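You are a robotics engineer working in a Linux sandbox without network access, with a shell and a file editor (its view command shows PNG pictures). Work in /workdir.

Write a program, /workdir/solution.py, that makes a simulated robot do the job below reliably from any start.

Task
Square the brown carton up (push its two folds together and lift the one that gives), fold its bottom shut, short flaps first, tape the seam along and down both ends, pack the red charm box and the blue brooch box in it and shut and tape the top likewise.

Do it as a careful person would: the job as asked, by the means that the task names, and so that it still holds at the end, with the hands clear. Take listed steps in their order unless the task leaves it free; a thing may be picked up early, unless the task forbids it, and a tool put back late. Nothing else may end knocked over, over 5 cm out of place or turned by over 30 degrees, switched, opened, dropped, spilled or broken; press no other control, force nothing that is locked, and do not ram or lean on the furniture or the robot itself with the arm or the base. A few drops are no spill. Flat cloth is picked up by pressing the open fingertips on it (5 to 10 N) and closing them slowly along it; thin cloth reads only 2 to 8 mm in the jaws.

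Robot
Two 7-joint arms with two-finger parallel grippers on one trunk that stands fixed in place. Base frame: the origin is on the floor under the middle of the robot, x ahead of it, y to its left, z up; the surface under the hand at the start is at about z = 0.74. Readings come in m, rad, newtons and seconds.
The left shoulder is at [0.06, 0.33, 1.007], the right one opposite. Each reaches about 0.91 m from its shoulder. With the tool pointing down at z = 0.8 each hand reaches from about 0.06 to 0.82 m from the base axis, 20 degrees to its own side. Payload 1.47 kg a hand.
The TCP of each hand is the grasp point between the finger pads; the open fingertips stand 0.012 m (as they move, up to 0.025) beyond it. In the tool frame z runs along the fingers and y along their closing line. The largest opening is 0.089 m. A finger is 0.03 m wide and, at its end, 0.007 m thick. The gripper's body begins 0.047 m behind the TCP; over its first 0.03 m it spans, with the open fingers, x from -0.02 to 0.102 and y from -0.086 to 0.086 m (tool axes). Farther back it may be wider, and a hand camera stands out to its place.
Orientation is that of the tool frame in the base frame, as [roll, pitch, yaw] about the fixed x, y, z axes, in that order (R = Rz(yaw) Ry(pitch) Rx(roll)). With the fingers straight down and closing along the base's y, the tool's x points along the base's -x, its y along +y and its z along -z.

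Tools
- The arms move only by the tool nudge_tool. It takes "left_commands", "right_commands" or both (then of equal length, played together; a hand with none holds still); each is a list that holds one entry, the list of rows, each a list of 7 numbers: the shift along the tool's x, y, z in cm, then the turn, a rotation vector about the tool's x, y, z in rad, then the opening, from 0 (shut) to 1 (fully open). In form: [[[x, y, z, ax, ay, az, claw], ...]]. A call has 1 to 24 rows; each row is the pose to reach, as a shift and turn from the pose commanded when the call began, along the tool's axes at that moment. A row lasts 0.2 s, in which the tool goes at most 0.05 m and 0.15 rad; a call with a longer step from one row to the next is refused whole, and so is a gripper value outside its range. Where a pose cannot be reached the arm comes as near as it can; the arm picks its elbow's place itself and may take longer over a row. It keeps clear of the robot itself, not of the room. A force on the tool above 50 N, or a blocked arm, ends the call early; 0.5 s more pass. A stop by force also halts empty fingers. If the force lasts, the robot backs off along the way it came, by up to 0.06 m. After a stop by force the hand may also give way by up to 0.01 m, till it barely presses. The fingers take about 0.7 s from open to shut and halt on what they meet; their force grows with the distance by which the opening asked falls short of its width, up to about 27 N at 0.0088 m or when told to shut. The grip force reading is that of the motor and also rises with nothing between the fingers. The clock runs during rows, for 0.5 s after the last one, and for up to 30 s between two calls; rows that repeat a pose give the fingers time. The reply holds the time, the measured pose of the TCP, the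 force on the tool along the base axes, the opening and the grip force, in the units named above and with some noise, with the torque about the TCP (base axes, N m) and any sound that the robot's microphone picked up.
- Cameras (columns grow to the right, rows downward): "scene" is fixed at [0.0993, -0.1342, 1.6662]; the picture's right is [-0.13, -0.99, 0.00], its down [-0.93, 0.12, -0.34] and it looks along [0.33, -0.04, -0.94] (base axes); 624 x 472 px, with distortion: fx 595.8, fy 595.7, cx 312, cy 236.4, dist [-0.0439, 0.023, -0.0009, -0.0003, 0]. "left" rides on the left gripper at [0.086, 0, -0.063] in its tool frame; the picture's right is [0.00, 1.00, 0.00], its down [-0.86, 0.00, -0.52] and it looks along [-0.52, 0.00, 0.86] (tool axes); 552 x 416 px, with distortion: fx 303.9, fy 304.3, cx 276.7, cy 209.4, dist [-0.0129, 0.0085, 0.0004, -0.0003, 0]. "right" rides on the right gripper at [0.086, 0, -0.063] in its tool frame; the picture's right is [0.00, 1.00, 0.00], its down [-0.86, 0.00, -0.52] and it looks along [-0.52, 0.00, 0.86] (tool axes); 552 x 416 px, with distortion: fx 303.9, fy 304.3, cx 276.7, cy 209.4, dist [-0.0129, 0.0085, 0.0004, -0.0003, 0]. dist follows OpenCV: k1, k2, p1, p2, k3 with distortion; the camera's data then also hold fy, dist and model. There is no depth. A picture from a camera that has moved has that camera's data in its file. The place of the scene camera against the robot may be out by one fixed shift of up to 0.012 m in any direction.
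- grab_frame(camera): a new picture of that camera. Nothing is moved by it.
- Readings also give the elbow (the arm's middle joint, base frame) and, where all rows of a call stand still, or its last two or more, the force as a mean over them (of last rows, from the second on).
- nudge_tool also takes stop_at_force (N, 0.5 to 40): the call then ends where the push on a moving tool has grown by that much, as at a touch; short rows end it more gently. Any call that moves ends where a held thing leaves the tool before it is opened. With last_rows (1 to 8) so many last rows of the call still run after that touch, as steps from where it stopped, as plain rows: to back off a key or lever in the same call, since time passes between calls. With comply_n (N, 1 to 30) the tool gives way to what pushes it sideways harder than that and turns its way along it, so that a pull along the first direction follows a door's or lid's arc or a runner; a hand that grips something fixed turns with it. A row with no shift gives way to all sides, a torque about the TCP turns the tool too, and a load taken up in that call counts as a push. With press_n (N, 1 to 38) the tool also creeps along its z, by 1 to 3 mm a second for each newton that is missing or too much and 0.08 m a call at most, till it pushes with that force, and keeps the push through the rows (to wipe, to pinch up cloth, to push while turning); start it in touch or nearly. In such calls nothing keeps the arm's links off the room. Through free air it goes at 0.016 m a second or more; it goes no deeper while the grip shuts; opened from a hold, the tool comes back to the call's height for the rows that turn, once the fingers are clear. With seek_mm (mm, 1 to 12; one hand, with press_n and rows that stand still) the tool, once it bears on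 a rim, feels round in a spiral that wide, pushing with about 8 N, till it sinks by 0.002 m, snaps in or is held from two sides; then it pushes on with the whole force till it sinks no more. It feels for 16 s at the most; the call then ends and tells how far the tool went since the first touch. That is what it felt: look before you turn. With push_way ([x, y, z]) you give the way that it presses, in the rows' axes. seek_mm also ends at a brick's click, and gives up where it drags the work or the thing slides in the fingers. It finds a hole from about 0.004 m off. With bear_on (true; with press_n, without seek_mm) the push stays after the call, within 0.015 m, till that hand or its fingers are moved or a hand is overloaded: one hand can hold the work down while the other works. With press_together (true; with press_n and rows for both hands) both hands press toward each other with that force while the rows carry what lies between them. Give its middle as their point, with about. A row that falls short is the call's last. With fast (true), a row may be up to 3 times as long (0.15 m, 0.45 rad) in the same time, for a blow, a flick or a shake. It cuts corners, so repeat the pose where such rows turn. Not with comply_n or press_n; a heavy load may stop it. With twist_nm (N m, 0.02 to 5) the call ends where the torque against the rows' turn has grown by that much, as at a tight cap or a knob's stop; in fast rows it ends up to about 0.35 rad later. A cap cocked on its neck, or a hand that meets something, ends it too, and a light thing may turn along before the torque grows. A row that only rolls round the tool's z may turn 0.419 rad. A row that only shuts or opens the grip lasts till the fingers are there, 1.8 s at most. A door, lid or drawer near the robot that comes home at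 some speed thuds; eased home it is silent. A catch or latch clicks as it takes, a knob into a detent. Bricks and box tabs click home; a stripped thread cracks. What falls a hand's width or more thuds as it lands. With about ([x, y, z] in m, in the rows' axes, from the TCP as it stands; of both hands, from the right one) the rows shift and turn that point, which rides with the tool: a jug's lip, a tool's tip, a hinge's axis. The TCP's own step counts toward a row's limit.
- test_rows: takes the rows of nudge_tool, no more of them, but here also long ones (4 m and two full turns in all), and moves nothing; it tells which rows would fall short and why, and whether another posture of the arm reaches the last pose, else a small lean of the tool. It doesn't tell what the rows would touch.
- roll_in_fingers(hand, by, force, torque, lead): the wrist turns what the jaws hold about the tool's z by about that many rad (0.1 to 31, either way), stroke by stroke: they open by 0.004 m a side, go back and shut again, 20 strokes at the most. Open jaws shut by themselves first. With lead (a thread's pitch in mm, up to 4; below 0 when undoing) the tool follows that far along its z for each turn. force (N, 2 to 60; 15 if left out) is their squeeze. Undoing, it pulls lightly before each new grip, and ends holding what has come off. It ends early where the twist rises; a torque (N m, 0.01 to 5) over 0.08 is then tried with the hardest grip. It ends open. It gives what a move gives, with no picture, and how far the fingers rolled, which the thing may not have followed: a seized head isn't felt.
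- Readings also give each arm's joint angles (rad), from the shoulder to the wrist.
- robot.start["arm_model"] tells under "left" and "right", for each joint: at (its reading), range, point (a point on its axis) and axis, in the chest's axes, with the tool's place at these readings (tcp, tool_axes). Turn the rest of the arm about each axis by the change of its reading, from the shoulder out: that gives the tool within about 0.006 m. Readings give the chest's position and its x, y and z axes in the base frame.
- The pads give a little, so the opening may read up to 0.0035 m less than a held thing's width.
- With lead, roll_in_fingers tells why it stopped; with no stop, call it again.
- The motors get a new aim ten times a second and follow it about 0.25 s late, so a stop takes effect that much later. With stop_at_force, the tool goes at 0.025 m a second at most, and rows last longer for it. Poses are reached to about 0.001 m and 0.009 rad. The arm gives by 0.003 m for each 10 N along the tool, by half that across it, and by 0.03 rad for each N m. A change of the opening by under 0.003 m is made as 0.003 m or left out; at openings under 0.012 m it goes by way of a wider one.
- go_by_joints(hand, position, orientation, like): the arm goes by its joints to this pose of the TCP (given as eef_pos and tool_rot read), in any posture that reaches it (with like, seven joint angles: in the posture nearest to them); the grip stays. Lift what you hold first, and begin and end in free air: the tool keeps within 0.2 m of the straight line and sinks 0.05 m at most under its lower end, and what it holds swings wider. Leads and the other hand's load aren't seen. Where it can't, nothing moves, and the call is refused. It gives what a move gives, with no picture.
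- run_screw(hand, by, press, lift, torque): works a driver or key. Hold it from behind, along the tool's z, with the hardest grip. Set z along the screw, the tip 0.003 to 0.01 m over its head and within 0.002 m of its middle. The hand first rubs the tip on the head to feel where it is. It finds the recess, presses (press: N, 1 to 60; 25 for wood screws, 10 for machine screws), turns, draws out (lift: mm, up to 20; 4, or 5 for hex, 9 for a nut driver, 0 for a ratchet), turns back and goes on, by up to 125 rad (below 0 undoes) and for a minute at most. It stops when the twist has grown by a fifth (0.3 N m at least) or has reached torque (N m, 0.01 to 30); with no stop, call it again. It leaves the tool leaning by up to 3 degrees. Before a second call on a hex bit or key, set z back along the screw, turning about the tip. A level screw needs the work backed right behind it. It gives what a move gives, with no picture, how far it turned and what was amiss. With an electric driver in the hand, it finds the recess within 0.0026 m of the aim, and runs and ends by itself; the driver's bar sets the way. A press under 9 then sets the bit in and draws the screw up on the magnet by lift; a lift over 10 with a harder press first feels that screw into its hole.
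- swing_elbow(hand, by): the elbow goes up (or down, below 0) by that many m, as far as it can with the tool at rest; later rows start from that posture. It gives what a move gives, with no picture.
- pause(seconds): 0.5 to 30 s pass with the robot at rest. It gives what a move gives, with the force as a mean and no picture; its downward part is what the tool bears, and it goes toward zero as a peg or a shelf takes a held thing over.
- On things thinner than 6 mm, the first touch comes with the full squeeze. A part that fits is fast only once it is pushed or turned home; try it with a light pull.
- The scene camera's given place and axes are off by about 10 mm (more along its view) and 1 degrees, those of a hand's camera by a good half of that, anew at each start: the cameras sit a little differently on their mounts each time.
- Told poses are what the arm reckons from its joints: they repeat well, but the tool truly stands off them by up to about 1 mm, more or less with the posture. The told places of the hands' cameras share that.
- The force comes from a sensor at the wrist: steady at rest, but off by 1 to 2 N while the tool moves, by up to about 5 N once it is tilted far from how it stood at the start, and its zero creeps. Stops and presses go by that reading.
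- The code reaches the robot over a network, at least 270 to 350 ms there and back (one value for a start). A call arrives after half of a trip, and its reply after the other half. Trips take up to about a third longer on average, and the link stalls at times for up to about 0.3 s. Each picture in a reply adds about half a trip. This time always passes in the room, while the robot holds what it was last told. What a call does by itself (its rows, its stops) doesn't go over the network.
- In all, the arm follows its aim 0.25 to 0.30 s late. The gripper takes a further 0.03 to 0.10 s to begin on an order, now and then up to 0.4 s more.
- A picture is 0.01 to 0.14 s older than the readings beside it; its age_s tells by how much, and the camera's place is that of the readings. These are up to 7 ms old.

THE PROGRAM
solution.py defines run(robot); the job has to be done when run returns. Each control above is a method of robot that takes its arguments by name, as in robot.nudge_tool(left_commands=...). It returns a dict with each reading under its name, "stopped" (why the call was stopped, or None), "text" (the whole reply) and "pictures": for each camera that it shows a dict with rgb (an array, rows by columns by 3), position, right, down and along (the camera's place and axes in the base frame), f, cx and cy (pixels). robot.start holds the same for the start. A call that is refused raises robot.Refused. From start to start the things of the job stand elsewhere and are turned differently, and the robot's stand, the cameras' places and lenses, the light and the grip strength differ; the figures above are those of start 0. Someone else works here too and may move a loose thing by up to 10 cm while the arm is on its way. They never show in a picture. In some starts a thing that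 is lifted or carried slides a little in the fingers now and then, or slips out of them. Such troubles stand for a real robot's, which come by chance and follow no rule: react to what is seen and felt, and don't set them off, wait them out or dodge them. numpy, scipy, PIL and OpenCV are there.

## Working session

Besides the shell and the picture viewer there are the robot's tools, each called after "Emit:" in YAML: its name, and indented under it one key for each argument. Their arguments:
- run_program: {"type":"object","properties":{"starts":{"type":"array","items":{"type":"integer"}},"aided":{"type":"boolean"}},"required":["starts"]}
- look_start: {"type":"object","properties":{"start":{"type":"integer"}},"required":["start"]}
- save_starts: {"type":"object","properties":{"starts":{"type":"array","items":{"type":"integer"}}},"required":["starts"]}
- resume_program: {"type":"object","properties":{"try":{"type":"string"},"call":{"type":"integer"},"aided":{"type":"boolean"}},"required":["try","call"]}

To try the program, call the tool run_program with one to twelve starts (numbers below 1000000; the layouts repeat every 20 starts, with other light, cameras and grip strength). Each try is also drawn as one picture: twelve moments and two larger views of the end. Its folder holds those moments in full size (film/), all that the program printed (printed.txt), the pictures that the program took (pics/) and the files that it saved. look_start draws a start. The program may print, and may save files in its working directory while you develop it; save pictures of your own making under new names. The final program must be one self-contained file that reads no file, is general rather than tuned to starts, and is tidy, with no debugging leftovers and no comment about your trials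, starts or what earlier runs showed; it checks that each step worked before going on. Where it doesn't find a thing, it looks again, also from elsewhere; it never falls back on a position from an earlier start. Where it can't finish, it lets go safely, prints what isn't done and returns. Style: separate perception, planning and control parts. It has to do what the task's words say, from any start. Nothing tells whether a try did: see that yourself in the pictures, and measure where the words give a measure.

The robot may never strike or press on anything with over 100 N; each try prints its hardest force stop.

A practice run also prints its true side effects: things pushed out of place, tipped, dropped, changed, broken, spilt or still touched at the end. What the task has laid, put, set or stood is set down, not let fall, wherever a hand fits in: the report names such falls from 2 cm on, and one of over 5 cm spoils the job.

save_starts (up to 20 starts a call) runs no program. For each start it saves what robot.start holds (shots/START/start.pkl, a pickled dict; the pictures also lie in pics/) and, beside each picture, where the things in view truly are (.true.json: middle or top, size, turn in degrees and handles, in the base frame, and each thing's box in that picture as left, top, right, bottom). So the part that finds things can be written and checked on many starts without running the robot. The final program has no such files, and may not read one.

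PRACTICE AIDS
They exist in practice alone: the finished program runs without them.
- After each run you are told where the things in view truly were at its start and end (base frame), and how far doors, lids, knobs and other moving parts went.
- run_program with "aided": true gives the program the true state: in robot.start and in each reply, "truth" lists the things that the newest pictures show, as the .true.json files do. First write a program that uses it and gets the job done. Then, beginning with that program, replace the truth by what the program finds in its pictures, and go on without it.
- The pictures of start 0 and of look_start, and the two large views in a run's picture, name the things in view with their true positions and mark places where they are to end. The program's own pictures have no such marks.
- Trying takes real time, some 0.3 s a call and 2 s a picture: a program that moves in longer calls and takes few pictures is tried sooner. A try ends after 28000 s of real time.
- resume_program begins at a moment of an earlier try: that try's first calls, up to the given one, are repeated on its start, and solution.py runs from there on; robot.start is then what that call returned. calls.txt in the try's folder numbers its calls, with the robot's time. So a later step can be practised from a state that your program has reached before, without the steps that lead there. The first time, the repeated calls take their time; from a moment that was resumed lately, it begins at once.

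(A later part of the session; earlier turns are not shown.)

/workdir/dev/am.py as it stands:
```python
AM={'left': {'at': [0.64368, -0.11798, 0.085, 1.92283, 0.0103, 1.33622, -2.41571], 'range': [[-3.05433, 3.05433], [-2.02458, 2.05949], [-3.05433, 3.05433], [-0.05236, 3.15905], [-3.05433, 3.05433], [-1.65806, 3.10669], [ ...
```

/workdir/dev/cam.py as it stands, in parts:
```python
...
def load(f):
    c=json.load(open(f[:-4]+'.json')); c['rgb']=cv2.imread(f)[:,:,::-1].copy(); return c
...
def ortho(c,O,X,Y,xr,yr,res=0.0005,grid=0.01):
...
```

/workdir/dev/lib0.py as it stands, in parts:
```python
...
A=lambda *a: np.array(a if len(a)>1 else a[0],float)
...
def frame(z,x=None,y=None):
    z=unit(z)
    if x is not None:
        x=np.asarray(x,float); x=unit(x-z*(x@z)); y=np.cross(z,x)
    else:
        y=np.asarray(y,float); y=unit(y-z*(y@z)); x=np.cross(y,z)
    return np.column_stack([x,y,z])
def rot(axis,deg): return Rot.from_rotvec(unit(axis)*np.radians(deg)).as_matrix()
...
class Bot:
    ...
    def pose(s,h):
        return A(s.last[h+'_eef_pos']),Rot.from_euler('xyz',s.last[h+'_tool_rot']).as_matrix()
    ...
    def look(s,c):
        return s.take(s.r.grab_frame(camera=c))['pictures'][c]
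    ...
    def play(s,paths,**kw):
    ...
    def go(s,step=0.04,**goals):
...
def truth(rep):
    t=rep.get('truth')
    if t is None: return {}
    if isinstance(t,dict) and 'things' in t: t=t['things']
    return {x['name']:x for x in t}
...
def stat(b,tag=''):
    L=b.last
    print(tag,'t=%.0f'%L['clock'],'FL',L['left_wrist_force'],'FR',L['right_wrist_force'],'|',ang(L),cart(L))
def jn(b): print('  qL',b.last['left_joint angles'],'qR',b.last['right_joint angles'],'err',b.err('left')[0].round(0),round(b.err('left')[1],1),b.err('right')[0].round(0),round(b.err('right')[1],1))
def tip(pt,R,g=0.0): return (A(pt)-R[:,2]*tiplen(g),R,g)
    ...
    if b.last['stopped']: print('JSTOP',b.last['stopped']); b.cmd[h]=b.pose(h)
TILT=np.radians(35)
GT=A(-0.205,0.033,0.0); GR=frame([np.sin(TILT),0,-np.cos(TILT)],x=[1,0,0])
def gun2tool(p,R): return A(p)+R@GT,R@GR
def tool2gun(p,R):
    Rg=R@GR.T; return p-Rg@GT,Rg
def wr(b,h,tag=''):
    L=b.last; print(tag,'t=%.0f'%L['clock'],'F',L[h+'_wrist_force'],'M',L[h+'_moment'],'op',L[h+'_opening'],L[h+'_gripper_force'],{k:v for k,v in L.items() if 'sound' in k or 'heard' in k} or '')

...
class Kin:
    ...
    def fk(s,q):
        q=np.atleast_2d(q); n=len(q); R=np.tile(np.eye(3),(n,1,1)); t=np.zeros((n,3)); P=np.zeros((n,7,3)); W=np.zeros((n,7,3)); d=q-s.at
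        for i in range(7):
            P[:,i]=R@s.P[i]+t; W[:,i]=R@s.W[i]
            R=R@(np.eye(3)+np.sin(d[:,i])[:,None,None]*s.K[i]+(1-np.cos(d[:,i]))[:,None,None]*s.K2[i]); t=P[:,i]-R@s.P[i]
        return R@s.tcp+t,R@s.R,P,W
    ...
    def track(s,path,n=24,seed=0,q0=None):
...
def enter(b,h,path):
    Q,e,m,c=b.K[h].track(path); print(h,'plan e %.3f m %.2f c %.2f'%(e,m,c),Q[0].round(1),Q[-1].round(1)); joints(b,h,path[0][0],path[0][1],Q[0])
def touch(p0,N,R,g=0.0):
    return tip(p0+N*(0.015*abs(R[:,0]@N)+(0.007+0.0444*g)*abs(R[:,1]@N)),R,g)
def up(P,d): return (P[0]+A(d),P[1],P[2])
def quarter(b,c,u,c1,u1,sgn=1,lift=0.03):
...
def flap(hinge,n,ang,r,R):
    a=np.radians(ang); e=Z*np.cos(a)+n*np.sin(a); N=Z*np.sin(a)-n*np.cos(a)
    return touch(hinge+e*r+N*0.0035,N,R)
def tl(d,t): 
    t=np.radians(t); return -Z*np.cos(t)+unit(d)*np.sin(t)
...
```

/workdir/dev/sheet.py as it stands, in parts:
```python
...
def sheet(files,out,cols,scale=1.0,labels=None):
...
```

Emit:
resume_program:
  try: "014_start6"
  call: 51
  aided: true

```text
start 6: the program ran to its end; ended at 132 s after 25 calls; force stops 0; side effects: none; picture: runs/016_start6/film.png
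truly, at the start (base frame, m): brown carton middle [0.494, -0.018, 0.742], turned -98.0 degrees; red charm box middle [0.604, 0.224, 0.755], turned 6.0 degrees; brown carton inside top [0.45, -0.012, 0.818], turned -98.0 degrees; blue brooch box middle [0.35, 0.183, 0.757], turned -128.0 degrees; brown carton back wall middle [0.474, -0.167, 0.751], turned to 178.0 degrees (shut 90.0, open 0.0); brown carton back bottom flap middle [0.386, -0.155, 0.751], turned to 0.0 degrees (shut 90.0, open 0.0); brown carton back top flap middle [0.562, -0.178, 0.751], turned to 0.0 degrees (shut 90.0, open 0.0); brown carton front bottom flap middle [0.406, -0.006, 0.742], turned to 0.0 degrees (shut 90.0, open 0.0); brown carton left wall middle [0.498, 0.012, 0.748], turned to 2.0 degrees (shut 90.0, open 0.0); brown carton left bottom flap middle [0.414, 0.023, 0.748], turned to 0.0 degrees (shut 90.0, open 0.0); brown carton front top flap middle [0.582, -0.03, 0.742], turned to 0.0 degrees (shut 90.0, open 0.0); red tape gun middle [0.499, -0.37, 0.769], turned 9.0 degrees; brown carton left top flap middle [0.582, 0.0, 0.748], turned to 0.0 degrees (shut 90.0, open 0.0); carton leaflet middle [0.784, -0.069, 0.873], turned -86.0 degrees
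truly, at the end (base frame, m): brown carton middle [0.332, -0.141, 0.866], turned -99.0 degrees; red charm box middle [0.604, 0.224, 0.755], turned 6.0 degrees; brown carton inside top [0.408, -0.153, 0.911], turned -99.0 degrees; blue brooch box middle [0.35, 0.183, 0.757], turned -128.0 degrees; brown carton back bottom flap middle [0.455, -0.161, 0.942], turned to 50.1 degrees (shut 90.0, open 0.0); brown carton front bottom flap middle [0.36, -0.145, 0.943], turned to 48.3 degrees (shut 90.0, open 0.0); brown carton left bottom flap middle [0.418, -0.085, 0.915], turned to 87.4 degrees (shut 90.0, open 0.0); brown carton right bottom flap middle [0.398, -0.221, 0.915], turned to 87.5 degrees (shut 90.0, open 0.0); brown carton back wall middle [0.484, -0.166, 0.866], turned to 90.8 degrees (shut 90.0, open 0.0); brown carton left wall middle [0.424, -0.048, 0.866], turned to 89.2 degrees (shut 90.0, open 0.0); brown carton right wall middle [0.392, -0.259, 0.866], turned to 89.2 degrees (shut 90.0, open 0.0); brown carton back top flap middle [0.483, -0.166, 0.778], turned to 1.8 degrees (shut 90.0, open 0.0); brown carton front top flap middle [0.332, -0.141, 0.778], turned to -0.1 degrees (shut 90.0, open 0.0); brown carton left top flap middle [0.424, -0.048, 0.782], turned to 0.0 degrees (shut 90.0, open 0.0); brown carton right top flap middle [0.392, -0.259, 0.782], turned to -0.0 degrees (shut 90.0, open 0.0); red tape gun middle [0.499, -0.37, 0.769], turned 9.0 degrees
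truly, parts that move: brown carton back wall turns from 90 (shut) to 0 (open) degrees: 178 at the start, 89.8 to 178 on the way, 90.8 at the end; brown carton back bottom flap turns from 90 (shut) to 0 (open) degrees: 0 at the start, 0 to 90.3 on the way, 50.1 at the end; brown carton back top flap turns from 90 (shut) to 0 (open) degrees: 0 at the start, 0 to 2.9 on the way, 1.8 at the end; brown carton front bottom flap turns from 90 (shut) to 0 (open) degrees: 0 at the start, 0 to 90.3 on the way, 48.3 at the end; brown carton left wall turns from 90 (shut) to 0 (open) degrees: 2 at the start, 2 to 90.2 on the way, 89.2 at the end; brown carton left bottom flap turns from 90 (shut) to 0 (open) degrees: 0 at the start, 0 to 149.1 on the way, 87.4 at the end; brown carton front top flap turns from 90 (shut) to 0 (open) degrees: 0 at the start, -1.5 to 0.9 on the way, -0.1 at the end; brown carton left top flap turns from 90 (shut) to 0 (open) degrees: 0 at the start, 0 to 0 on the way, 0 at the end
120 t=93 FL [0.2, 0.1, 2.4] FR [0.7, -0.5, 2.6] | lbf=117 lw=88 rbf=116 rw=88 ([0.324, -0.15, 0.866], -90.0, 90)
135 t=95 FL [-0.1, -0.7, 3.2] FR [0.3, 0.1, 3.4] | lbf=132 lw=88 rbf=130 rw=88 ([0.324, -0.15, 0.866], -90.0, 90)
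145 t=97 FL [0.3, -0.9, 3.2] FR [0.4, 0.4, 3.2] | lbf=141 lw=88 rbf=139 rw=88 ([0.324, -0.15, 0.866], -90.0, 90)
152 t=99 FL [1.0, -1.3, 1.8] FR [0.4, 0.7, 2.9] | lbf=149 lw=88 rbf=147 rw=88 ([0.324, -0.15, 0.866], -90.0, 90)
100 t=100 FL [0.2, -0.1, 0.5] FR [0.2, -0.3, 0.6] | lbf=99 lw=88 rbf=97 rw=88 ([0.324, -0.15, 0.866], -90.0, 90)
70 t=102 FL [0.2, -0.1, 0.0] FR [0.3, -0.4, 0.3] | lbf=84 lw=88 rbf=83 rw=88 ([0.324, -0.15, 0.866], -90.0, 90)
short t=104 FL [0.6, 0.0, -0.1] FR [0.2, -0.5, 0.1] | lbf=84 lw=88 rbf=83 rw=88 ([0.324, -0.15, 0.866], -90.0, 90)
left plan e 0.000 m 0.87 c 0.61 [ 0.9 -0.2  0.2  2.2 -0.3  0.7 -1.7] [ 0.8  0.   0.2  2.2 -0.4  0.4 -1.7]
right plan e 0.000 m 1.14 c 0.45 [0.1 0.3 0.  1.5 0.4 1.7 0.1] [ 0.2  0.1  0.   2.   0.4  1.4 -0. ]
30 t=116 FL [-5.8, 2.0, -0.1] FR [5.9, -2.1, 1.6] | bbf=28 fbf=23 lbf=85 lw=90 rbf=84 rw=90 ([0.328, -0.147, 0.866], -96.0, 90)
60 t=117 FL [-5.4, 0.2, 2.7] FR [4.2, -0.8, 3.5] | bbf=57 fbf=51 lbf=88 lw=90 rbf=87 rw=90 ([0.33, -0.143, 0.866], -99.0, 90)
80 t=119 FL [-5.2, -0.6, 4.4] FR [4.6, 0.3, 6.9] | bbf=70 fbf=67 lbf=88 lw=90 rbf=88 rw=90 ([0.331, -0.142, 0.866], -99.0, 90)
90 t=121 FL [-5.8, 2.0, 7.7] FR [5.0, 0.0, 7.1] | bbf=78 btf=1 fbf=72 lbf=89 lw=90 rbf=89 rw=90 ([0.331, -0.142, 0.866], -99.0, 90)
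  qL [0.812, 0.033, 0.201, 2.231, -0.431, 0.41, -1.707] qR [0.105, 0.066, 0.08, 2.016, 0.391, 1.414, -0.017] err [-2. -2.  6.] 0.4 [ 3. -0.  5.] 1.0
95 t=123 FL [-4.3, 1.1, 7.7] FR [3.8, -0.1, 7.0] | bbf=84 btf=2 fbf=78 lbf=89 lw=90 rbf=89 rw=90 ([0.331, -0.143, 0.866], -99.0, 90)
100 t=125 FL [-4.2, 0.8, 7.7] FR [3.1, -0.1, 6.9] | bbf=89 btf=2 fbf=84 lbf=90 lw=90 rbf=90 rw=90 ([0.332, -0.143, 0.866], -99.0, 90)
110 t=126 FL [-2.9, 0.8, 11.7] FR [1.4, -1.6, 18.7] | bbf=90 btf=3 fbf=90 ftf=-2 lbf=90 lw=90 rbf=90 rw=90 ([0.333, -0.143, 0.866], -99.0, 90)
60 t=128 FL [-0.4, 0.3, 0.6] FR [-0.4, -0.2, 2.0] | bbf=61 btf=2 fbf=54 lbf=88 lw=89 rbf=88 rw=89 ([0.332, -0.141, 0.866], -99.0, 90)
20 t=130 FL [0.6, 0.3, -0.1] FR [-0.5, -0.1, 1.4] | bbf=50 btf=2 fbf=48 lbf=87 lw=89 rbf=88 rw=89 ([0.332, -0.141, 0.866], -99.0, 90)
long t=131 FL [0.8, 0.0, 0.0] FR [-0.4, -0.1, 1.4] | bbf=50 btf=2 fbf=48 lbf=87 lw=89 rbf=88 rw=89 ([0.332, -0.141, 0.866], -99.0, 90)
```

```bash
cd /workdir
cat dev/e3.py | head -40; cat dev/e4.py | head -30; tail -3 runs/016_start6/calls.txt; ls runs/005_start6/pics runs/006_start6/pics | head -60
```

```text
def run(robot):
    b=Bot(robot); T=truth(robot.start); c=T['brown carton']
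    a=np.radians(c['yaw']); u=A(np.cos(a),np.sin(a),0); v=np.cross(Z,u); C=A(c['centre']); C[2]=TZ
    print({n:t for n,t in T.items() if 'wall' in n})
    RL=frame(-Z*np.cos(0.6)+u*np.sin(0.6),x=-v); RR=frame(-Z*np.cos(0.35)-u*np.sin(0.35),x=-v)
    pL=C-u*0.125; pR=C+u*0.275
    b.go(left=tip(pL+Z*0.08,RL),right=tip(pR+Z*0.10,RR)); jn(b)
    b.go(left=tip(pL+Z*0.015,RL),right=tip(pR+Z*0.015,RR)); stat(b)
    b.go(left=tip(pL-Z*0.01,RL),stop_at_force=3); zl=b.pose('left')[0]+RL[:,2]*tiplen(0); print(zl); stat(b)
    b.go(right=tip(pR-Z*0.01,RR),stop_at_force=3); zr=b.pose('right')[0]+RR[:,2]*tiplen(0); print(zr); stat(b)
    hl=zl[2]+0.002-TZ; hr=zr[2]+0.002-TZ
    b.go(left=tip(pL+Z*hl,RL),right=tip(pR+Z*hr,RR))
    b.go(left=tip(C-u*0.110+Z*hl,RL)); stat(b)
    b.go(right=tip(C+u*0.24+Z*hr,RR),stop_at_force=5); stat(b)
    t=b.pose('right')[0]+RR[:,2]*tiplen(0); r=(t-C)@u; print('r',r)
    b.look('scene'); b.look('right'); b.look('left'); stat(b)
    for th in [5,10,20,30,45,60,75,90,100]:
        q=np.radians(th); rr=(r-0.102)-0.025*min(1,th/45)
        R=frame(-Z*np.cos(0.35+0.4*th/90)-u*np.sin(0.35+0.4*th/90),x=-v)
        b.go(step=0.01,right=tip(C+u*(0.102+rr*np.cos(q)+0.006*np.sin(q))+Z*(hr+rr*np.sin(q)),R)); stat(b,th)
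        if th in(20,60,90): b.look('scene'); stat(b)
    jn(b)
    p,R=b.cmd['right']
    b.go(step=0.01,right=(p+u*0.12+Z*0.0,R)); b.look('scene'); stat(b,'rel')
    b.go(right=(p+u*0.2+Z*0.1,R)); b.look('scene'); stat(b,'rel')
    b.take(robot.pause(seconds=10)); b.look('scene'); stat(b,'10s')
def run(robot):
    b=Bot(robot)
    b.go(right=([0.42,-0.30,1.0],)); b.look('right'); b.look('scene')
    g=truth(b.last)['red tape gun']; Rg=rot(Z,g['yaw']); pg=A(g['handles'][0])+Rg@A(0.235,-0.033,0)
    p,R=gun2tool(pg,Rg)
    joints(b,'right',p+Z*0.15,R,[0,-0.5,0,2.2,0,0.8,0]); jn(b)
    b.go(right=(p-R[:,2]*0.06,R,0.6)); b.go(right=(p,R)); wr(b,'right'); b.look('right')
    b.go(right=(None,None,0)); wr(b,'right','shut')
    b.go(step=0.01,right=(p+Z*0.04,R)); b.take(robot.pause(seconds=0.5)); wr(b,'right','lift'); b.look('right'); print(truth(b.last)['red tape gun'])
    b.go(right=(p+Z*0.2,R)); b.look('scene'); print(truth(b.last)['red tape gun']); jn(b)
    def GP(y,h,lean): return gun2tool([0.42,y,0.753+0.012+h],rot([1,0,0],lean)@rot([0,1,0],90))
    pl,Rl=b.aim('left',[0.30,0.15,0.90],[0.42,-0.05,0.77],[0,0,-1]); print(pl,Rl[:,2])
    b.go(right=GP(-0.1,0.12,20)); jn(b); wr(b,'right','up')
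    pl,Rl=b.aim('left',[0.33,0.13,0.88],[0.42,-0.05,0.77],[0,0,1]); print(pl,Rl[:,2])
    joints(b,'left',pl,Rl); jn(b)
    b.go(right=GP(0.0,0.02,20)); b.take(robot.pause(seconds=0.5)); wr(b,'right','near'); b.look('left'); b.look('right'); b.look('scene'); print(truth(b.last)['red tape gun'])
    b.go(right=GP(0.0,-0.03,20),stop_at_force=6); wr(b,'right','touch'); print(b.last['text'][-300:]); b.look('left')
    h=tool2gun(*b.cmd['right'])[0][2]-0.765; print('h',h)
    for y in(-0.02,-0.05,-0.08,-0.12):
        b.go(step=0.006,right=GP(y,h,20)); wr(b,'right',y); print(cart(b.last))
    b.look('left')
    for dh in(0.01,0.03):
        b.go(step=0.005,right=GP(-0.12,h+dh,20)); wr(b,'right',dh); b.look('left')
    b.look('scene'); print(truth(b.last).keys())
74 129.8 s nudge_tool
75 131.2 s nudge_tool
76 131.5 s grab_frame
runs/005_start6/pics:
000_left.json
000_left.png
000_right.json
000_right.png
000_scene.json
000_scene.png
002_right.json
002_right.png
003_scene.json
003_scene.png
008_right.json
008_right.png
013_right.json
013_right.png
015_scene.json
015_scene.png
021_left.json
021_left.png
022_right.json
022_right.png
023_scene.json
023_scene.png
025_left.json
025_left.png
031_left.json
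031_left.png
034_left.json
034_left.png
036_left.json
036_left.png
037_scene.json
037_scene.png

runs/006_start6/pics:
022_left.json
022_left.png
026_left.json
026_left.png
032_left.json
032_left.png
038_left.json
038_left.png
040_left.json
040_left.png
043_left.json
043_left.png
044_scene.json
044_scene.png
```

```bash
cd /workdir && sed -i 's/^TILT=np.radians(35)/TILT=np.radians(45)/' dev/lib0.py && cat >> dev/lib0.py <<'EOF'
def GP(c,u,a,z,lam):
    v=np.cross(Z,u); l=np.radians(lam); X=-Z*np.cos(l)-u*np.sin(l); R=np.column_stack([X,np.cross(v,X),v])
    p=A(c[0],c[1],z)+u*a; return (*gun2tool(p,R),0.0)
def snd(b):
    t=b.last['text']; return ' '.join(l for l in t.split('\n') if 'sound' in l.lower() or 'hear' in l.lower())
EOF
cat > dev/e15.py <<'EOF'
def run(robot):
    b=Bot(robot); b.K={h:Kin(AM[h]) for h in AM}
    b.go(right=([0.42,-0.35,1.08],)); b.look('scene')
    g=truth(b.last)['red tape gun']; Rg=rot(Z,g['yaw']); pg=A(g['handles'][0])+Rg@A(0.235,-0.033,0)
    c=A(0.408,-0.153,0.8665); a=np.radians(-99); u=A(np.cos(a),np.sin(a),0); v=np.cross(Z,u); top=0.9204
    p,R=gun2tool(pg,Rg)
    enter(b,'right',[(p+Z*0.15,R),(p,R),(p+Z*0.3,R)])
    b.go(right=(p-R[:,2]*0.06,R,0.6)); b.go(right=(p,R)); b.go(right=(None,None,0)); b.go(step=0.01,right=(p+Z*0.04,R)); b.go(right=(p+Z*0.33,R)); wr(b,'right','lift')
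    b.go(right=GP(c,u,0.2,top+0.1,-15)); jn(b)
    RL=frame(tl(u+v,45),x=Z); H=lambda z,u0=0.06: touch(A(c[0],c[1],z)+u*u0,Z,RL,0.9)
    b.go(left=up(b.cmd['left']+(0,),A(-0.03,0.25,0.05)))
    b.go(right=GP(c,u,-0.15,top+0.1,-15)); jn(b)
    b.go(right=GP(c,u,-0.14,top-0.05,-15)); jn(b); b.look('scene'); b.look('right'); print(truth(b.last).get('red tape gun'))
    enter(b,'left',[up(H(top+0.07),-v*0.05),H(top)])
    b.go(left=H(top+0.07)); b.go(step=0.01,left=H(top+0.005)); stat(b,'hold'); b.go(left=H(top-0.02),stop_at_force=8); b.look('scene'); b.look('left'); stat(b,'hold'); jn(b)
EOF
cat dev/lib0.py dev/am.py dev/e15.py > solution.py
```

```text
(no output)
```

Emit:
resume_program:
  try: "016_start6"
  call: 76
  aided: true

```text
start 6: the program ran to its end; ended at 168 s after 20 calls; force stops 0; side effects: carton back bottom is still touched; carton front bottom is still touched; tape gun is still touched; picture: runs/017_start6/film.png
truly, at the start (base frame, m): brown carton middle [0.494, -0.018, 0.742], turned -98.0 degrees; red charm box middle [0.604, 0.224, 0.755], turned 6.0 degrees; brown carton inside top [0.45, -0.012, 0.818], turned -98.0 degrees; blue brooch box middle [0.35, 0.183, 0.757], turned -128.0 degrees; brown carton back wall middle [0.474, -0.167, 0.751], turned to 178.0 degrees (shut 90.0, open 0.0); brown carton back bottom flap middle [0.386, -0.155, 0.751], turned to 0.0 degrees (shut 90.0, open 0.0); brown carton back top flap middle [0.562, -0.178, 0.751], turned to 0.0 degrees (shut 90.0, open 0.0); brown carton front bottom flap middle [0.406, -0.006, 0.742], turned to 0.0 degrees (shut 90.0, open 0.0); brown carton left wall middle [0.498, 0.012, 0.748], turned to 2.0 degrees (shut 90.0, open 0.0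); brown carton left bottom flap middle [0.414, 0.023, 0.748], turned to 0.0 degrees (shut 90.0, open 0.0); brown carton front top flap middle [0.582, -0.03, 0.742], turned to 0.0 degrees (shut 90.0, open 0.0); red tape gun middle [0.499, -0.37, 0.769], turned 9.0 degrees; brown carton left top flap middle [0.582, 0.0, 0.748], turned to 0.0 degrees (shut 90.0, open 0.0); carton leaflet middle [0.784, -0.069, 0.873], turned -86.0 degrees
truly, at the end (base frame, m): brown carton middle [0.331, -0.141, 0.866], turned -99.0 degrees; red charm box middle [0.604, 0.224, 0.755], turned 6.0 degrees; brown carton inside top [0.407, -0.152, 0.911], turned -99.0 degrees; blue brooch box middle [0.35, 0.183, 0.757], turned -128.0 degrees; brown carton right bottom flap middle [0.397, -0.222, 0.914], turned to 89.5 degrees (shut 90.0, open 0.0); brown carton front bottom flap middle [0.369, -0.147, 0.92], turned to 85.0 degrees (shut 90.0, open 0.0); brown carton back bottom flap middle [0.445, -0.161, 0.92], turned to 86.4 degrees (shut 90.0, open 0.0); red tape gun middle [0.566, -0.273, 1.008], turned -6.0 degrees; brown carton right wall middle [0.391, -0.259, 0.866], turned to 89.0 degrees (shut 90.0, open 0.0); brown carton back wall middle [0.483, -0.167, 0.866], turned to 91.0 degrees (shut 90.0, open 0.0); brown carton left bottom flap middle [0.417, -0.086, 0.914], turned to 89.4 degrees (shut 90.0, open 0.0); brown carton left wall middle [0.423, -0.048, 0.866], turned to 89.0 degrees (shut 90.0, open 0.0); brown carton front top flap middle [0.332, -0.141, 0.778], turned to 0.9 degrees (shut 90.0, open 0.0); brown carton back top flap middle [0.482, -0.166, 0.778], turned to 1.0 degrees (shut 90.0, open 0.0); carton leaflet middle [0.784, -0.069, 0.873], turned -86.0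 degrees
truly, parts that move: brown carton back wall turns from 90 (shut) to 0 (open) degrees: 178 at the start, 89.8 to 178 on the way, 91 at the end; brown carton back bottom flap turns from 90 (shut) to 0 (open) degrees: 0 at the start, 0 to 90.3 on the way, 86.4 at the end; brown carton back top flap turns from 90 (shut) to 0 (open) degrees: 0 at the start, 0 to 2.9 on the way, 1 at the end; brown carton front bottom flap turns from 90 (shut) to 0 (open) degrees: 0 at the start, 0 to 90.3 on the way, 85 at the end; brown carton left wall turns from 90 (shut) to 0 (open) degrees: 2 at the start, 2 to 90.2 on the way, 89 at the end; brown carton left bottom flap turns from 90 (shut) to 0 (open) degrees: 0 at the start, 0 to 149.1 on the way, 89.4 at the end; brown carton front top flap turns from 90 (shut) to 0 (open) degrees: 0 at the start, -1.5 to 0.9 on the way, 0.9 at the end; brown carton left top flap turns from 90 (shut) to 0 (open) degrees: 0 at the start, 0 to 0 on the way, 0 at the end
right plan e 0.000 m 0.30 c 2.61 [-0.1 -0.3 -0.6  2.8 -1.6 -0.4  0.9] [ 0.6 -1.1 -0.8  2.7 -0.8  0.7  0.2]
lift t=148 F [1.0, -1.6, -5.6] M [0.02, 0.29, 0.2] op 0.022 20.0 
  qL [0.888, -0.197, 0.281, 2.183, -0.295, 0.705, -1.709] qR [-2.126, -0.305, 1.789, 1.361, -2.883, -1.653, 2.896] err [0. 0. 0.] 0.1 [ 25. -69. -57.] 50.1
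  qL [0.974, -1.089, -0.042, 2.628, -0.194, 1.101, -2.082] qR [-2.073, -0.25, 1.904, 1.354, -2.955, -1.653, 3.051] err [ 1.  0. -1.] 0.0 [ -34. -383.  -54.] 50.2
  qL [0.972, -1.089, -0.042, 2.63, -0.194, 1.1, -2.082] qR [-2.409, -0.74, 1.873, 1.183, -2.477, -1.607, 2.82] err [ 1.  0. -1.] 0.0 [  76. -355.   -7.] 50.3
{'name': 'red tape gun', 'centre': [0.566, -0.273, 1.008], 'size': [0.307, 0.125, 0.058], 'yaw': -6.0, 'tilt': 45, 'foot_top_z': [0.876, 1.14], 'handles': [[0.5, -0.284, 1.075]]}
left plan e 0.000 m 0.94 c 0.87 [ 0.7  0.   0.4  2.2 -0.6  0.1  0.7] [ 0.7  0.3  0.2  2.1 -1.1  0.   1. ]
hold t=165 FL [1.0, 0.5, 7.7] FR [-0.1, 0.2, -4.1] | bbf=77 btf=1 fbf=73 lbf=89 lw=89 rbf=89 rw=89 ([0.332, -0.141, 0.866], -99.0, 90)
hold t=167 FL [0.0, 0.2, 6.7] FR [0.0, 0.2, -4.0] | bbf=86 fbf=85 lbf=89 lw=89 rbf=90 rw=89 ([0.331, -0.141, 0.866], -99.0, 90)
  qL [0.93, 0.267, -0.038, 2.093, -1.075, -0.047, 1.056] qR [-2.405, -0.737, 1.871, 1.189, -2.478, -1.604, 2.82] err [0. 0. 0.] 0.0 [  76. -355.   -7.] 50.2
```

```bash
cd /workdir && sed -n 76,97p runs/017_start6/calls.txt | tr '\n' ';'
cat > dev/e16.py <<'EOF'
def run(robot):
    b=Bot(robot); b.K={h:Kin(AM[h]) for h in AM}; b.grip['right']=0.0
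    c=A(0.408,-0.153,0.8665); a=np.radians(-99); u=A(np.cos(a),np.sin(a),0); v=np.cross(Z,u); top=0.9204
    RL=frame(tl(u+v,45),x=Z); H=lambda z,u0=0.06: touch(A(c[0],c[1],z)+u*u0,Z,RL,0.9)
    b.go(left=up(b.cmd['left']+(0,),A(-0.03,0.25,0.05)))
    enter(b,'right',[GP(c,u,0.1,top+0.15,0),GP(c,u,-0.15,top+0.1,-15),GP(c,u,-0.14,top-0.05,-15),GP(c,u,0.12,top-0.05,55)]); jn(b)
    b.go(right=GP(c,u,-0.15,top+0.1,-15)); jn(b)
    b.go(right=GP(c,u,-0.14,top-0.05,-15)); jn(b); b.look('scene'); b.look('right'); print(truth(b.last).get('red tape gun'))
    p,R=tool2gun(*b.pose('right')); print('expect',p+R@A(-0.1415,0.0505,0),p+R@A(-0.235,0.033,0))
    enter(b,'left',[up(H(top+0.07),-v*0.05),H(top)])
    b.go(left=H(top+0.07)); b.go(step=0.01,left=H(top-0.003)); b.look('scene'); b.look('left'); stat(b,'hold'); jn(b)
EOF
cat dev/lib0.py dev/am.py dev/e16.py > solution.py
```

```text
76 131.5 s grab_frame;77 133.7 s nudge_tool;78 134.0 s grab_frame;79 138.4 s go_by_joints;80 140.1 s nudge_tool;81 141.3 s nudge_tool;82 142.8 s nudge_tool;83 144.8 s nudge_tool;84 147.5 s nudge_tool;85 150.5 s nudge_tool;86 152.9 s nudge_tool;87 154.1 s nudge_tool;88 155.8 s nudge_tool;89 156.2 s grab_frame;90 156.7 s grab_frame;91 161.1 s go_by_joints;92 162.3 s nudge_tool;93 164.6 s nudge_tool;94 166.6 s nudge_tool;95 166.9 s grab_frame;96 167.5 s grab_frame;
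```

Emit:
resume_program:
  try: "017_start6"
  call: 84
  aided: true

```text
start 6: the program crashed; ended at 150 s after 2 calls; force stops 0; side effects: tape gun is still touched; picture: runs/018_start6/film.png
truly, at the start (base frame, m): brown carton middle [0.494, -0.018, 0.742], turned -98.0 degrees; red charm box middle [0.604, 0.224, 0.755], turned 6.0 degrees; brown carton inside top [0.45, -0.012, 0.818], turned -98.0 degrees; blue brooch box middle [0.35, 0.183, 0.757], turned -128.0 degrees; brown carton back wall middle [0.474, -0.167, 0.751], turned to 178.0 degrees (shut 90.0, open 0.0); brown carton back bottom flap middle [0.386, -0.155, 0.751], turned to 0.0 degrees (shut 90.0, open 0.0); brown carton back top flap middle [0.562, -0.178, 0.751], turned to 0.0 degrees (shut 90.0, open 0.0); brown carton front bottom flap middle [0.406, -0.006, 0.742], turned to 0.0 degrees (shut 90.0, open 0.0); brown carton left wall middle [0.498, 0.012, 0.748], turned to 2.0 degrees (shut 90.0, open 0.0); brown carton left bottom flap middle [0.414, 0.023, 0.748], turned to 0.0 degrees (shut 90.0, open 0.0); brown carton front top flap middle [0.582, -0.03, 0.742], turned to 0.0 degrees (shut 90.0, open 0.0); red tape gun middle [0.499, -0.37, 0.769], turned 9.0 degrees; brown carton left top flap middle [0.582, 0.0, 0.748], turned to 0.0 degrees (shut 90.0, open 0.0); carton leaflet middle [0.784, -0.069, 0.873], turned -86.0 degrees
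truly, at the end (base frame, m): brown carton middle [0.332, -0.141, 0.866], turned -99.0 degrees; red charm box middle [0.604, 0.224, 0.755], turned 6.0 degrees; brown carton inside top [0.408, -0.153, 0.911], turned -99.0 degrees; blue brooch box middle [0.35, 0.183, 0.757], turned -128.0 degrees; red tape gun middle [0.499, -0.37, 1.098], turned 9.0 degrees; brown carton right bottom flap middle [0.398, -0.221, 0.915], turned to 87.5 degrees (shut 90.0, open 0.0); brown carton right wall middle [0.392, -0.259, 0.866], turned to 89.2 degrees (shut 90.0, open 0.0); brown carton back bottom flap middle [0.455, -0.161, 0.942], turned to 50.1 degrees (shut 90.0, open 0.0); brown carton front bottom flap middle [0.36, -0.145, 0.943], turned to 48.3 degrees (shut 90.0, open 0.0); brown carton left bottom flap middle [0.418, -0.085, 0.915], turned to 87.4 degrees (shut 90.0, open 0.0); brown carton left wall middle [0.424, -0.048, 0.866], turned to 89.2 degrees (shut 90.0, open 0.0); brown carton back wall middle [0.484, -0.166, 0.866], turned to 90.8 degrees (shut 90.0, open 0.0); brown carton right top flap middle [0.392, -0.259, 0.782], turned to -0.0 degrees (shut 90.0, open 0.0); brown carton left top flap middle [0.424, -0.048, 0.782], turned to 0.0 degrees (shut 90.0, open 0.0); brown carton back top flap middle [0.483, -0.166, 0.778], turned to 1.8 degrees (shut 90.0, open 0.0); brown carton front top flap middle [0.332, -0.141, 0.778], turned to -0.1 degrees (shut 90.0, open 0.0)
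truly, parts that move: brown carton back wall turns from 90 (shut) to 0 (open) degrees: 178 at the start, 90.8 to 178 on the way, 90.8 at the end; brown carton back bottom flap turns from 90 (shut) to 0 (open) degrees: 0 at the start, 0 to 50.1 on the way, 50.1 at the end; brown carton back top flap turns from 90 (shut) to 0 (open) degrees: 0 at the start, 0 to 1.8 on the way, 1.8 at the end; brown carton front bottom flap turns from 90 (shut) to 0 (open) degrees: 0 at the start, 0 to 48.3 on the way, 48.3 at the end; brown carton left wall turns from 90 (shut) to 0 (open) degrees: 2 at the start, 2 to 89.2 on the way, 89.2 at the end; brown carton left bottom flap turns from 90 (shut) to 0 (open) degrees: 0 at the start, 0 to 87.4 on the way, 87.4 at the end; brown carton front top flap turns from 90 (shut) to 0 (open) degrees: 0 at the start, -0.1 to 0 on the way, -0.1 at the end; brown carton left top flap turns from 90 (shut) to 0 (open) degrees: 0 at the start, 0 to 0 on the way, 0 at the end
right plan e 0.123 m 0.42 c 14.50 [-0.3  0.6  1.   0.6  0.2  2.7  1.1] [-1.2  0.4  0.8  1.7  0.2  2.1 -0.5]
Traceback (most recent call last):
  File "solution.py", line 249, in run
    enter(b,'right',[GP(c,u,0.1,top+0.15,0),GP(c,u,-0.15,top+0.1,-15),GP(c,u,-0.14,top-0.05,-15),GP(c,u,0.12,top-0.05,55)]); jn(b)
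    ~~~~~^^^^^^^^^^^^^^^^^^^^^^^^^^^^^^^^^^^^^^^^^^^^^^^^^^^^^^^^^^^^^^^^^^^^^^^^^^^^^^^^^^^^^^^^^^^^^^^^^^^^^^^^^^^^^^^^^^
  File "solution.py", line 212, in enter
    Q,e,m,c=b.K[h].track(path); print(h,'plan e %.3f m %.2f c %.2f'%(e,m,c),Q[0].round(1),Q[-1].round(1)); joints(b,h,path[0][0],path[0][1],Q[0])
                                                                                                           ~~~~~~^^^^^^^^^^^^^^^^^^^^^^^^^^^^^^^^
  File "solution.py", line 95, in joints
    b.take(b.r.go_by_joints(hand=h,position=[float(x) for x in p],orientation=[float(x) for x in Rot.from_matrix(R).as_euler('xyz')],**kw)); b.cmd[h]=(A(p),R)
           ~~~~~~~~~~~~~~~~^^^^^^^^^^^^^^^^^^^^^^^^^^^^^^^^^^^^^^^^^^^^^^^^^^^^^^^^^^^^^^^^^^^^^^^^^^^^^^^^^^^^^^^^^^^^^^^^^^^^^^^^^^^^^^^
Refused: it found no way there; nothing moved
```

```bash
cd /workdir && cat > /tmp/t2.py <<'EOF'
exec(open('/workdir/dev/lib0.py').read()); exec(open('/workdir/dev/am.py').read())
K={h:Kin(AM[h]) for h in AM}
def gp(c,u,a,z,lam,tilt,cam,X0):
    v=np.cross(Z,u); l=np.radians(lam); X=-Z*np.cos(l)-u*np.sin(l); R=np.column_stack([X,np.cross(v,X),v]); t=np.radians(tilt)
    return A(c[0],c[1],z)+u*a+R@A(X0,0.033,0),R@frame([np.sin(t),0,-np.cos(t)],x=[cam,0,0])
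for tilt,cam,X0 in((45,1,-0.205),(0,1,-0.19),(0,-1,-0.19),(20,-1,-0.19)):
  for c in((0.38,-0.1),(0.38,-0.2),(0.46,-0.05),(0.46,-0.15)):
    s=''
    for psi in(-110,-130,-150,-170):
        u=rot(Z,psi)@A(1,0,0); top=0.92
        path=[gp(c,u,a,top+z,l,tilt,cam,X0) for a,z,l in((-0.14,0.05,0),(-0.12,-0.05,0),(-0.12,0.012,0),(0,0.012,20),(0.11,0.012,45),(0.12,-0.05,45),(0.13,-0.05,15))]
        Q,e,m,cost=K['right'].track(path,n=16); P=K['right'].fk(Q)[2]; d=np.linalg.norm(P[:,5]-P[:,1],axis=1)
        s+=' | %d e%.2f m%.2f d%.2f-%.2f'%(psi,e,m,d.min(),d.max())
    print(tilt,cam,c,s)
EOF
python3 /tmp/t2.py
```

```text
45 1 (0.38, -0.1)  | -110 e0.03 m0.57 d0.41-0.65 | -130 e0.00 m0.50 d0.30-0.65 | -150 e0.00 m0.19 d0.19-0.61 | -170 e0.09 m0.05 d0.15-0.57
45 1 (0.38, -0.2)  | -110 e0.00 m0.73 d0.46-0.64 | -130 e0.00 m0.80 d0.36-0.63 | -150 e0.00 m0.44 d0.26-0.60 | -170 e0.00 m0.12 d0.18-0.57
45 1 (0.46, -0.05)  | -110 e0.11 m0.70 d0.45-0.64 | -130 e0.07 m0.47 d0.30-0.65 | -150 e0.04 m0.26 d0.21-0.65 | -170 e0.04 m0.05 d0.15-0.63
45 1 (0.46, -0.15)  | -110 e0.07 m0.48 d0.49-0.65 | -130 e0.06 m0.62 d0.38-0.65 | -150 e0.02 m0.42 d0.26-0.65 | -170 e0.01 m0.05 d0.15-0.63
0 1 (0.38, -0.1)  | -110 e0.00 m0.50 d0.48-0.65 | -130 e0.00 m0.68 d0.38-0.62 | -150 e0.00 m0.42 d0.26-0.57 | -170 e0.03 m0.05 d0.15-0.50
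0 1 (0.38, -0.2)  | -110 e0.00 m0.46 d0.51-0.63 | -130 e0.00 m0.58 d0.42-0.60 | -150 e0.00 m0.64 d0.32-0.56 | -170 e0.00 m0.24 d0.21-0.51
0 1 (0.46, -0.05)  | -110 e0.09 m0.64 d0.54-0.65 | -130 e0.06 m0.50 d0.41-0.64 | -150 e0.00 m0.60 d0.31-0.64 | -170 e0.00 m0.16 d0.18-0.57
0 1 (0.46, -0.15)  | -110 e0.07 m0.47 d0.56-0.65 | -130 e0.03 m0.27 d0.46-0.65 | -150 e0.00 m0.75 d0.35-0.63 | -170 e0.00 m0.30 d0.22-0.57
0 -1 (0.38, -0.1)  | -110 e0.00 m0.28 d0.47-0.65 | -130 e0.00 m0.46 d0.35-0.61 | -150 e0.00 m0.31 d0.22-0.55 | -170 e0.00 m0.23 d0.20-0.63
0 -1 (0.38, -0.2)  | -110 e0.00 m0.51 d0.51-0.62 | -130 e0.00 m0.58 d0.41-0.59 | -150 e0.00 m0.36 d0.30-0.55 | -170 e0.00 m0.05 d0.18-0.49
0 -1 (0.46, -0.05)  | -110 e0.09 m0.17 d0.54-0.64 | -130 e0.05 m0.55 d0.41-0.65 | -150 e0.00 m0.34 d0.28-0.64 | -170 e0.00 m0.05 d0.15-0.56
0 -1 (0.46, -0.15)  | -110 e0.06 m0.19 d0.56-0.65 | -130 e0.45 m0.05 d0.48-0.65 | -150 e0.00 m0.42 d0.32-0.63 | -170 e0.00 m0.17 d0.18-0.56
20 -1 (0.38, -0.1)  | -110 e0.02 m0.25 d0.44-0.65 | -130 e0.00 m0.26 d0.32-0.63 | -150 e0.00 m0.19 d0.19-0.57 | -170 e0.08 m0.05 d0.15-0.53
20 -1 (0.38, -0.2)  | -110 e0.00 m0.10 d0.49-0.64 | -130 e0.00 m0.38 d0.39-0.61 | -150 e0.00 m0.37 d0.27-0.57 | -170 e0.00 m0.15 d0.18-0.53
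20 -1 (0.46, -0.05)  | -110 e0.10 m0.59 d0.50-0.65 | -130 e0.07 m0.62 d0.37-0.64 | -150 e0.01 m0.32 d0.23-0.65 | -170 e0.03 m0.05 d0.15-0.59
20 -1 (0.46, -0.15)  | -110 e0.07 m0.49 d0.54-0.65 | -130 e0.05 m0.43 d0.41-0.65 | -150 e0.00 m0.29 d0.29-0.64 | -170 e0.00 m0.12 d0.17-0.59
```

```bash
cd /workdir && cat > /tmp/t3.py <<'EOF'
import sys; sys.path.insert(0,'dev')
from cam import *; from sheet import sheet
ims=[]
for n in range(20):
    c=load(f'shots/{n}/pics/000_scene.png'); r=0.0035
    im=ortho(c,[0,0,0.74],[0,-1,0],[1,0,0],(-0.4,0.7),(0.05,0.9),res=r,grid=0)
    for x in(0.2,0.3,0.4): cv2.line(im,(0,int((0.9-x)/r)),(999,int((0.9-x)/r)),(0,255,0),1)
    cv2.line(im,(int(0.4/r),0),(int(0.4/r),999),(0,255,0),1)
    ims.append(im)
sheet(ims,'view/a.png',5)
EOF
python3 /tmp/t3.py
```

```text
(no output)
```

View /workdir/view/a.png

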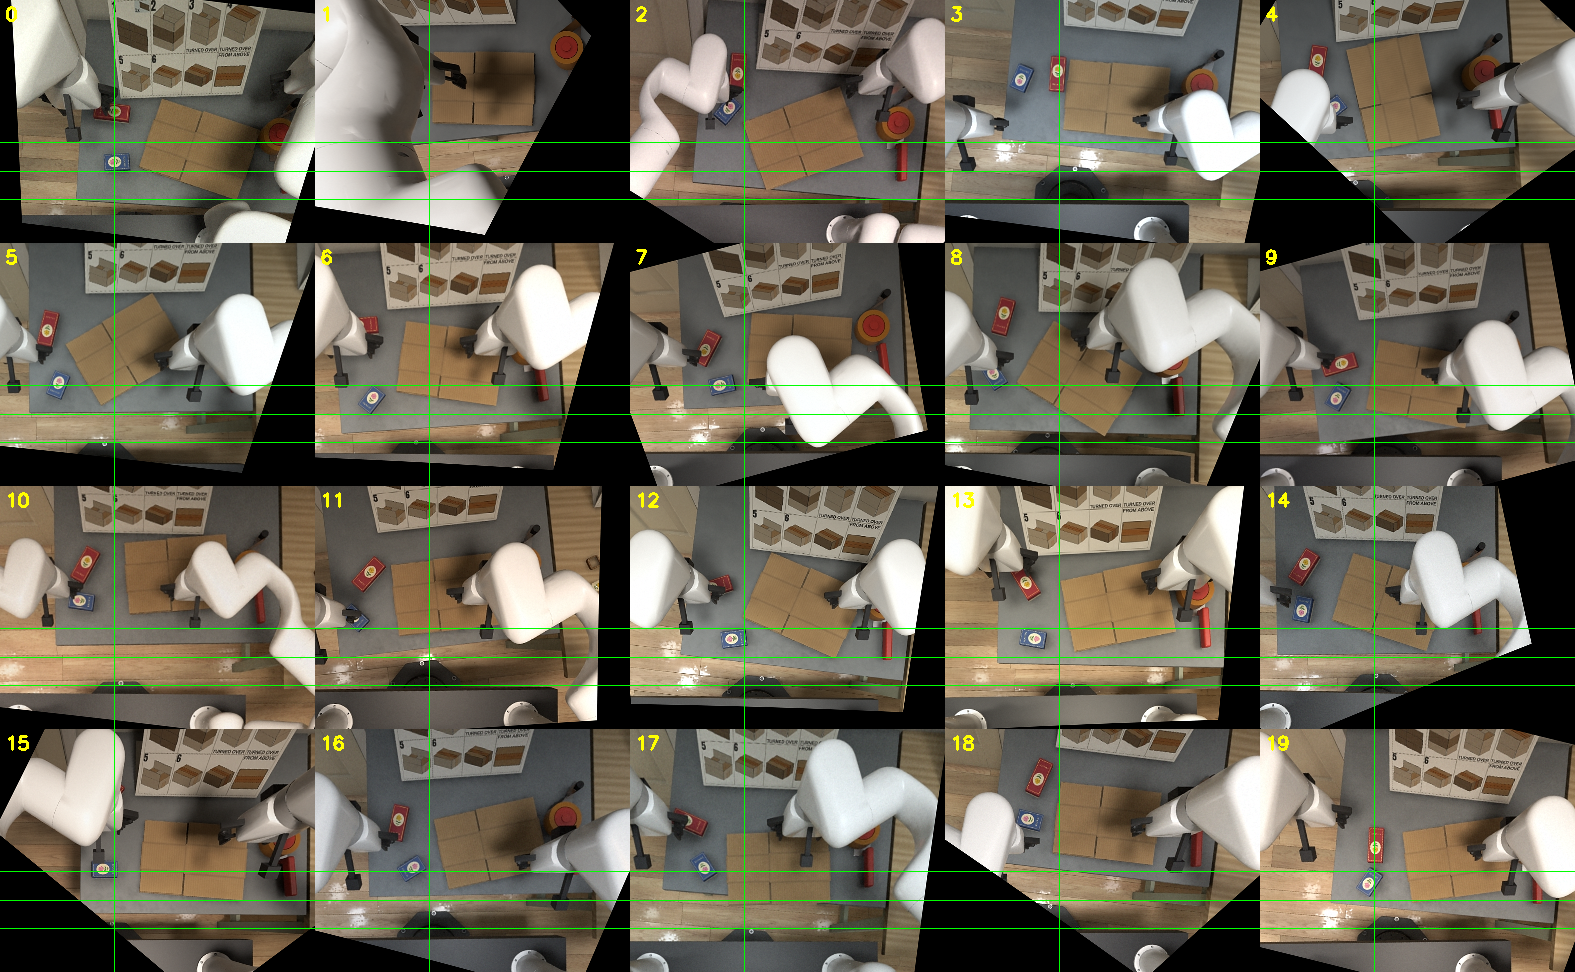

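```bash
cd /workdir
sed -n 52,64p runs/016_start6/calls.txt | tr '\n' ';'
cat >> dev/lib0.py <<'EOF'
def setgrip(tilt,X0,cam=1):
    global GT,GR
    t=np.radians(tilt); GT=A(X0,0.033,0); GR=frame([np.sin(t),0,-np.cos(t)],x=[cam,0,0])
def dirv(psi): return rot(Z,psi)@A(1,0,0)
def standpose(b):
    T=truth(b.last); t=T['brown carton inside']; c=A(t['top']); u=dirv(t['yaw']); return c,u,np.cross(Z,u)
EOF
cat > dev/e17.py <<'EOF'
def run(robot):
    b=Bot(robot); b.K={h:Kin(AM[h]) for h in AM}; b.grip={'left':0.,'right':0.}
    c=A(0.401,-0.151,0.8665); c1=A(0.42,-0.15,0.8665)
    def G(t,dz,g):
        u=dirv(-90-55*t); v=np.cross(Z,u); return tip(c*(1-t)+c1*t+v*0.0768+Z*(0.127-0.045+dz),frame(-Z,x=-u),g)
    b.go(left=up(b.cmd['left']+(0,),A(0,0.1,0.02)))
    enter(b,'right',[G(0,0.08,.5),G(0,0,.5),G(1,0.03,.5)])
    b.go(right=G(0,0.07,.5)); b.go(right=G(0,0,.5)); b.go(right=G(0,0,0)); b.go(step=0.01,right=G(0,0.03,0)); stat(b,'lift')
    b.play({'right':[G(t,0.03,0) for t in np.linspace(0,1,12)]}); b.go(step=0.01,right=G(1,0,0)); b.go(right=G(1,0,.5)); b.go(right=G(1,0.08,.5)); b.look('scene'); stat(b,'put')
    c,u,v=standpose(b); c[2]=0.8665; F={}
    for h,n in(('left',v),('right',-v)):
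        F[h]=(c-n*0.075+Z*0.0504,n,frame(tl(n,28),x=-n))
    P=lambda h,a,r=0.05: flap(F[h][0],F[h][1],a,r,F[h][2])
    for h in F: enter(b,h,[up(P(h,-15),Z*0.06),P(h,0),P(h,90)])
    b.go(**{h:P(h,-15) for h in F})
    for a0,a1 in((-15,60),(60,90),(90,102),(102,20)):
        b.play({h:[P(h,a) for a in np.linspace(a0,a1,7)[1:]] for h in F}); stat(b,a1)
    b.go(**{h:up(P(h,20),Z*0.08-F[h][1]*0.05) for h in F}); b.look('scene'); stat(b,'long'); print(standpose(b))
    setgrip(0,-0.19)
    g=truth(b.last).get('red tape gun',{'yaw':9,'handles':[[0.409,-0.402,0.769]]}); Rg=rot(Z,g['yaw']); pg=A(g['handles'][0])+Rg@A(0.235,-0.033,0)
    p,R=gun2tool(pg,Rg); top=0.9204
    path=[(p+Z*0.15,R),(p,R),(p+Z*0.3,R)]
    enter(b,'right',path)
    b.go(right=(p+Z*0.06,R,0.5)); b.go(right=(p,R)); b.look('right'); b.go(right=(None,None,0)); b.go(step=0.01,right=(p+Z*0.04,R)); b.look('right'); b.go(right=(p+Z*0.33,R)); wr(b,'right','lift')
    b.go(right=GP(c,u,0.0,top+0.12,0)); jn(b); b.look('scene'); b.look('right'); print(truth(b.last).get('red tape gun'))
    p,R=tool2gun(*b.pose('right')); print('expect',p+R@A(-0.1415,0.0505,0),p+R@A(-0.235,0.033,0))
EOF
cat dev/lib0.py dev/am.py dev/e17.py > solution.py
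```

```text
52 89.2 s grab_frame;53 90.9 s nudge_tool;54 93.0 s nudge_tool;55 94.8 s nudge_tool;56 96.7 s nudge_tool;57 98.6 s nudge_tool;58 100.5 s nudge_tool;59 102.4 s nudge_tool;60 104.1 s nudge_tool;61 104.4 s grab_frame;62 110.1 s go_by_joints;63 112.8 s go_by_joints;64 114.1 s nudge_tool;
```

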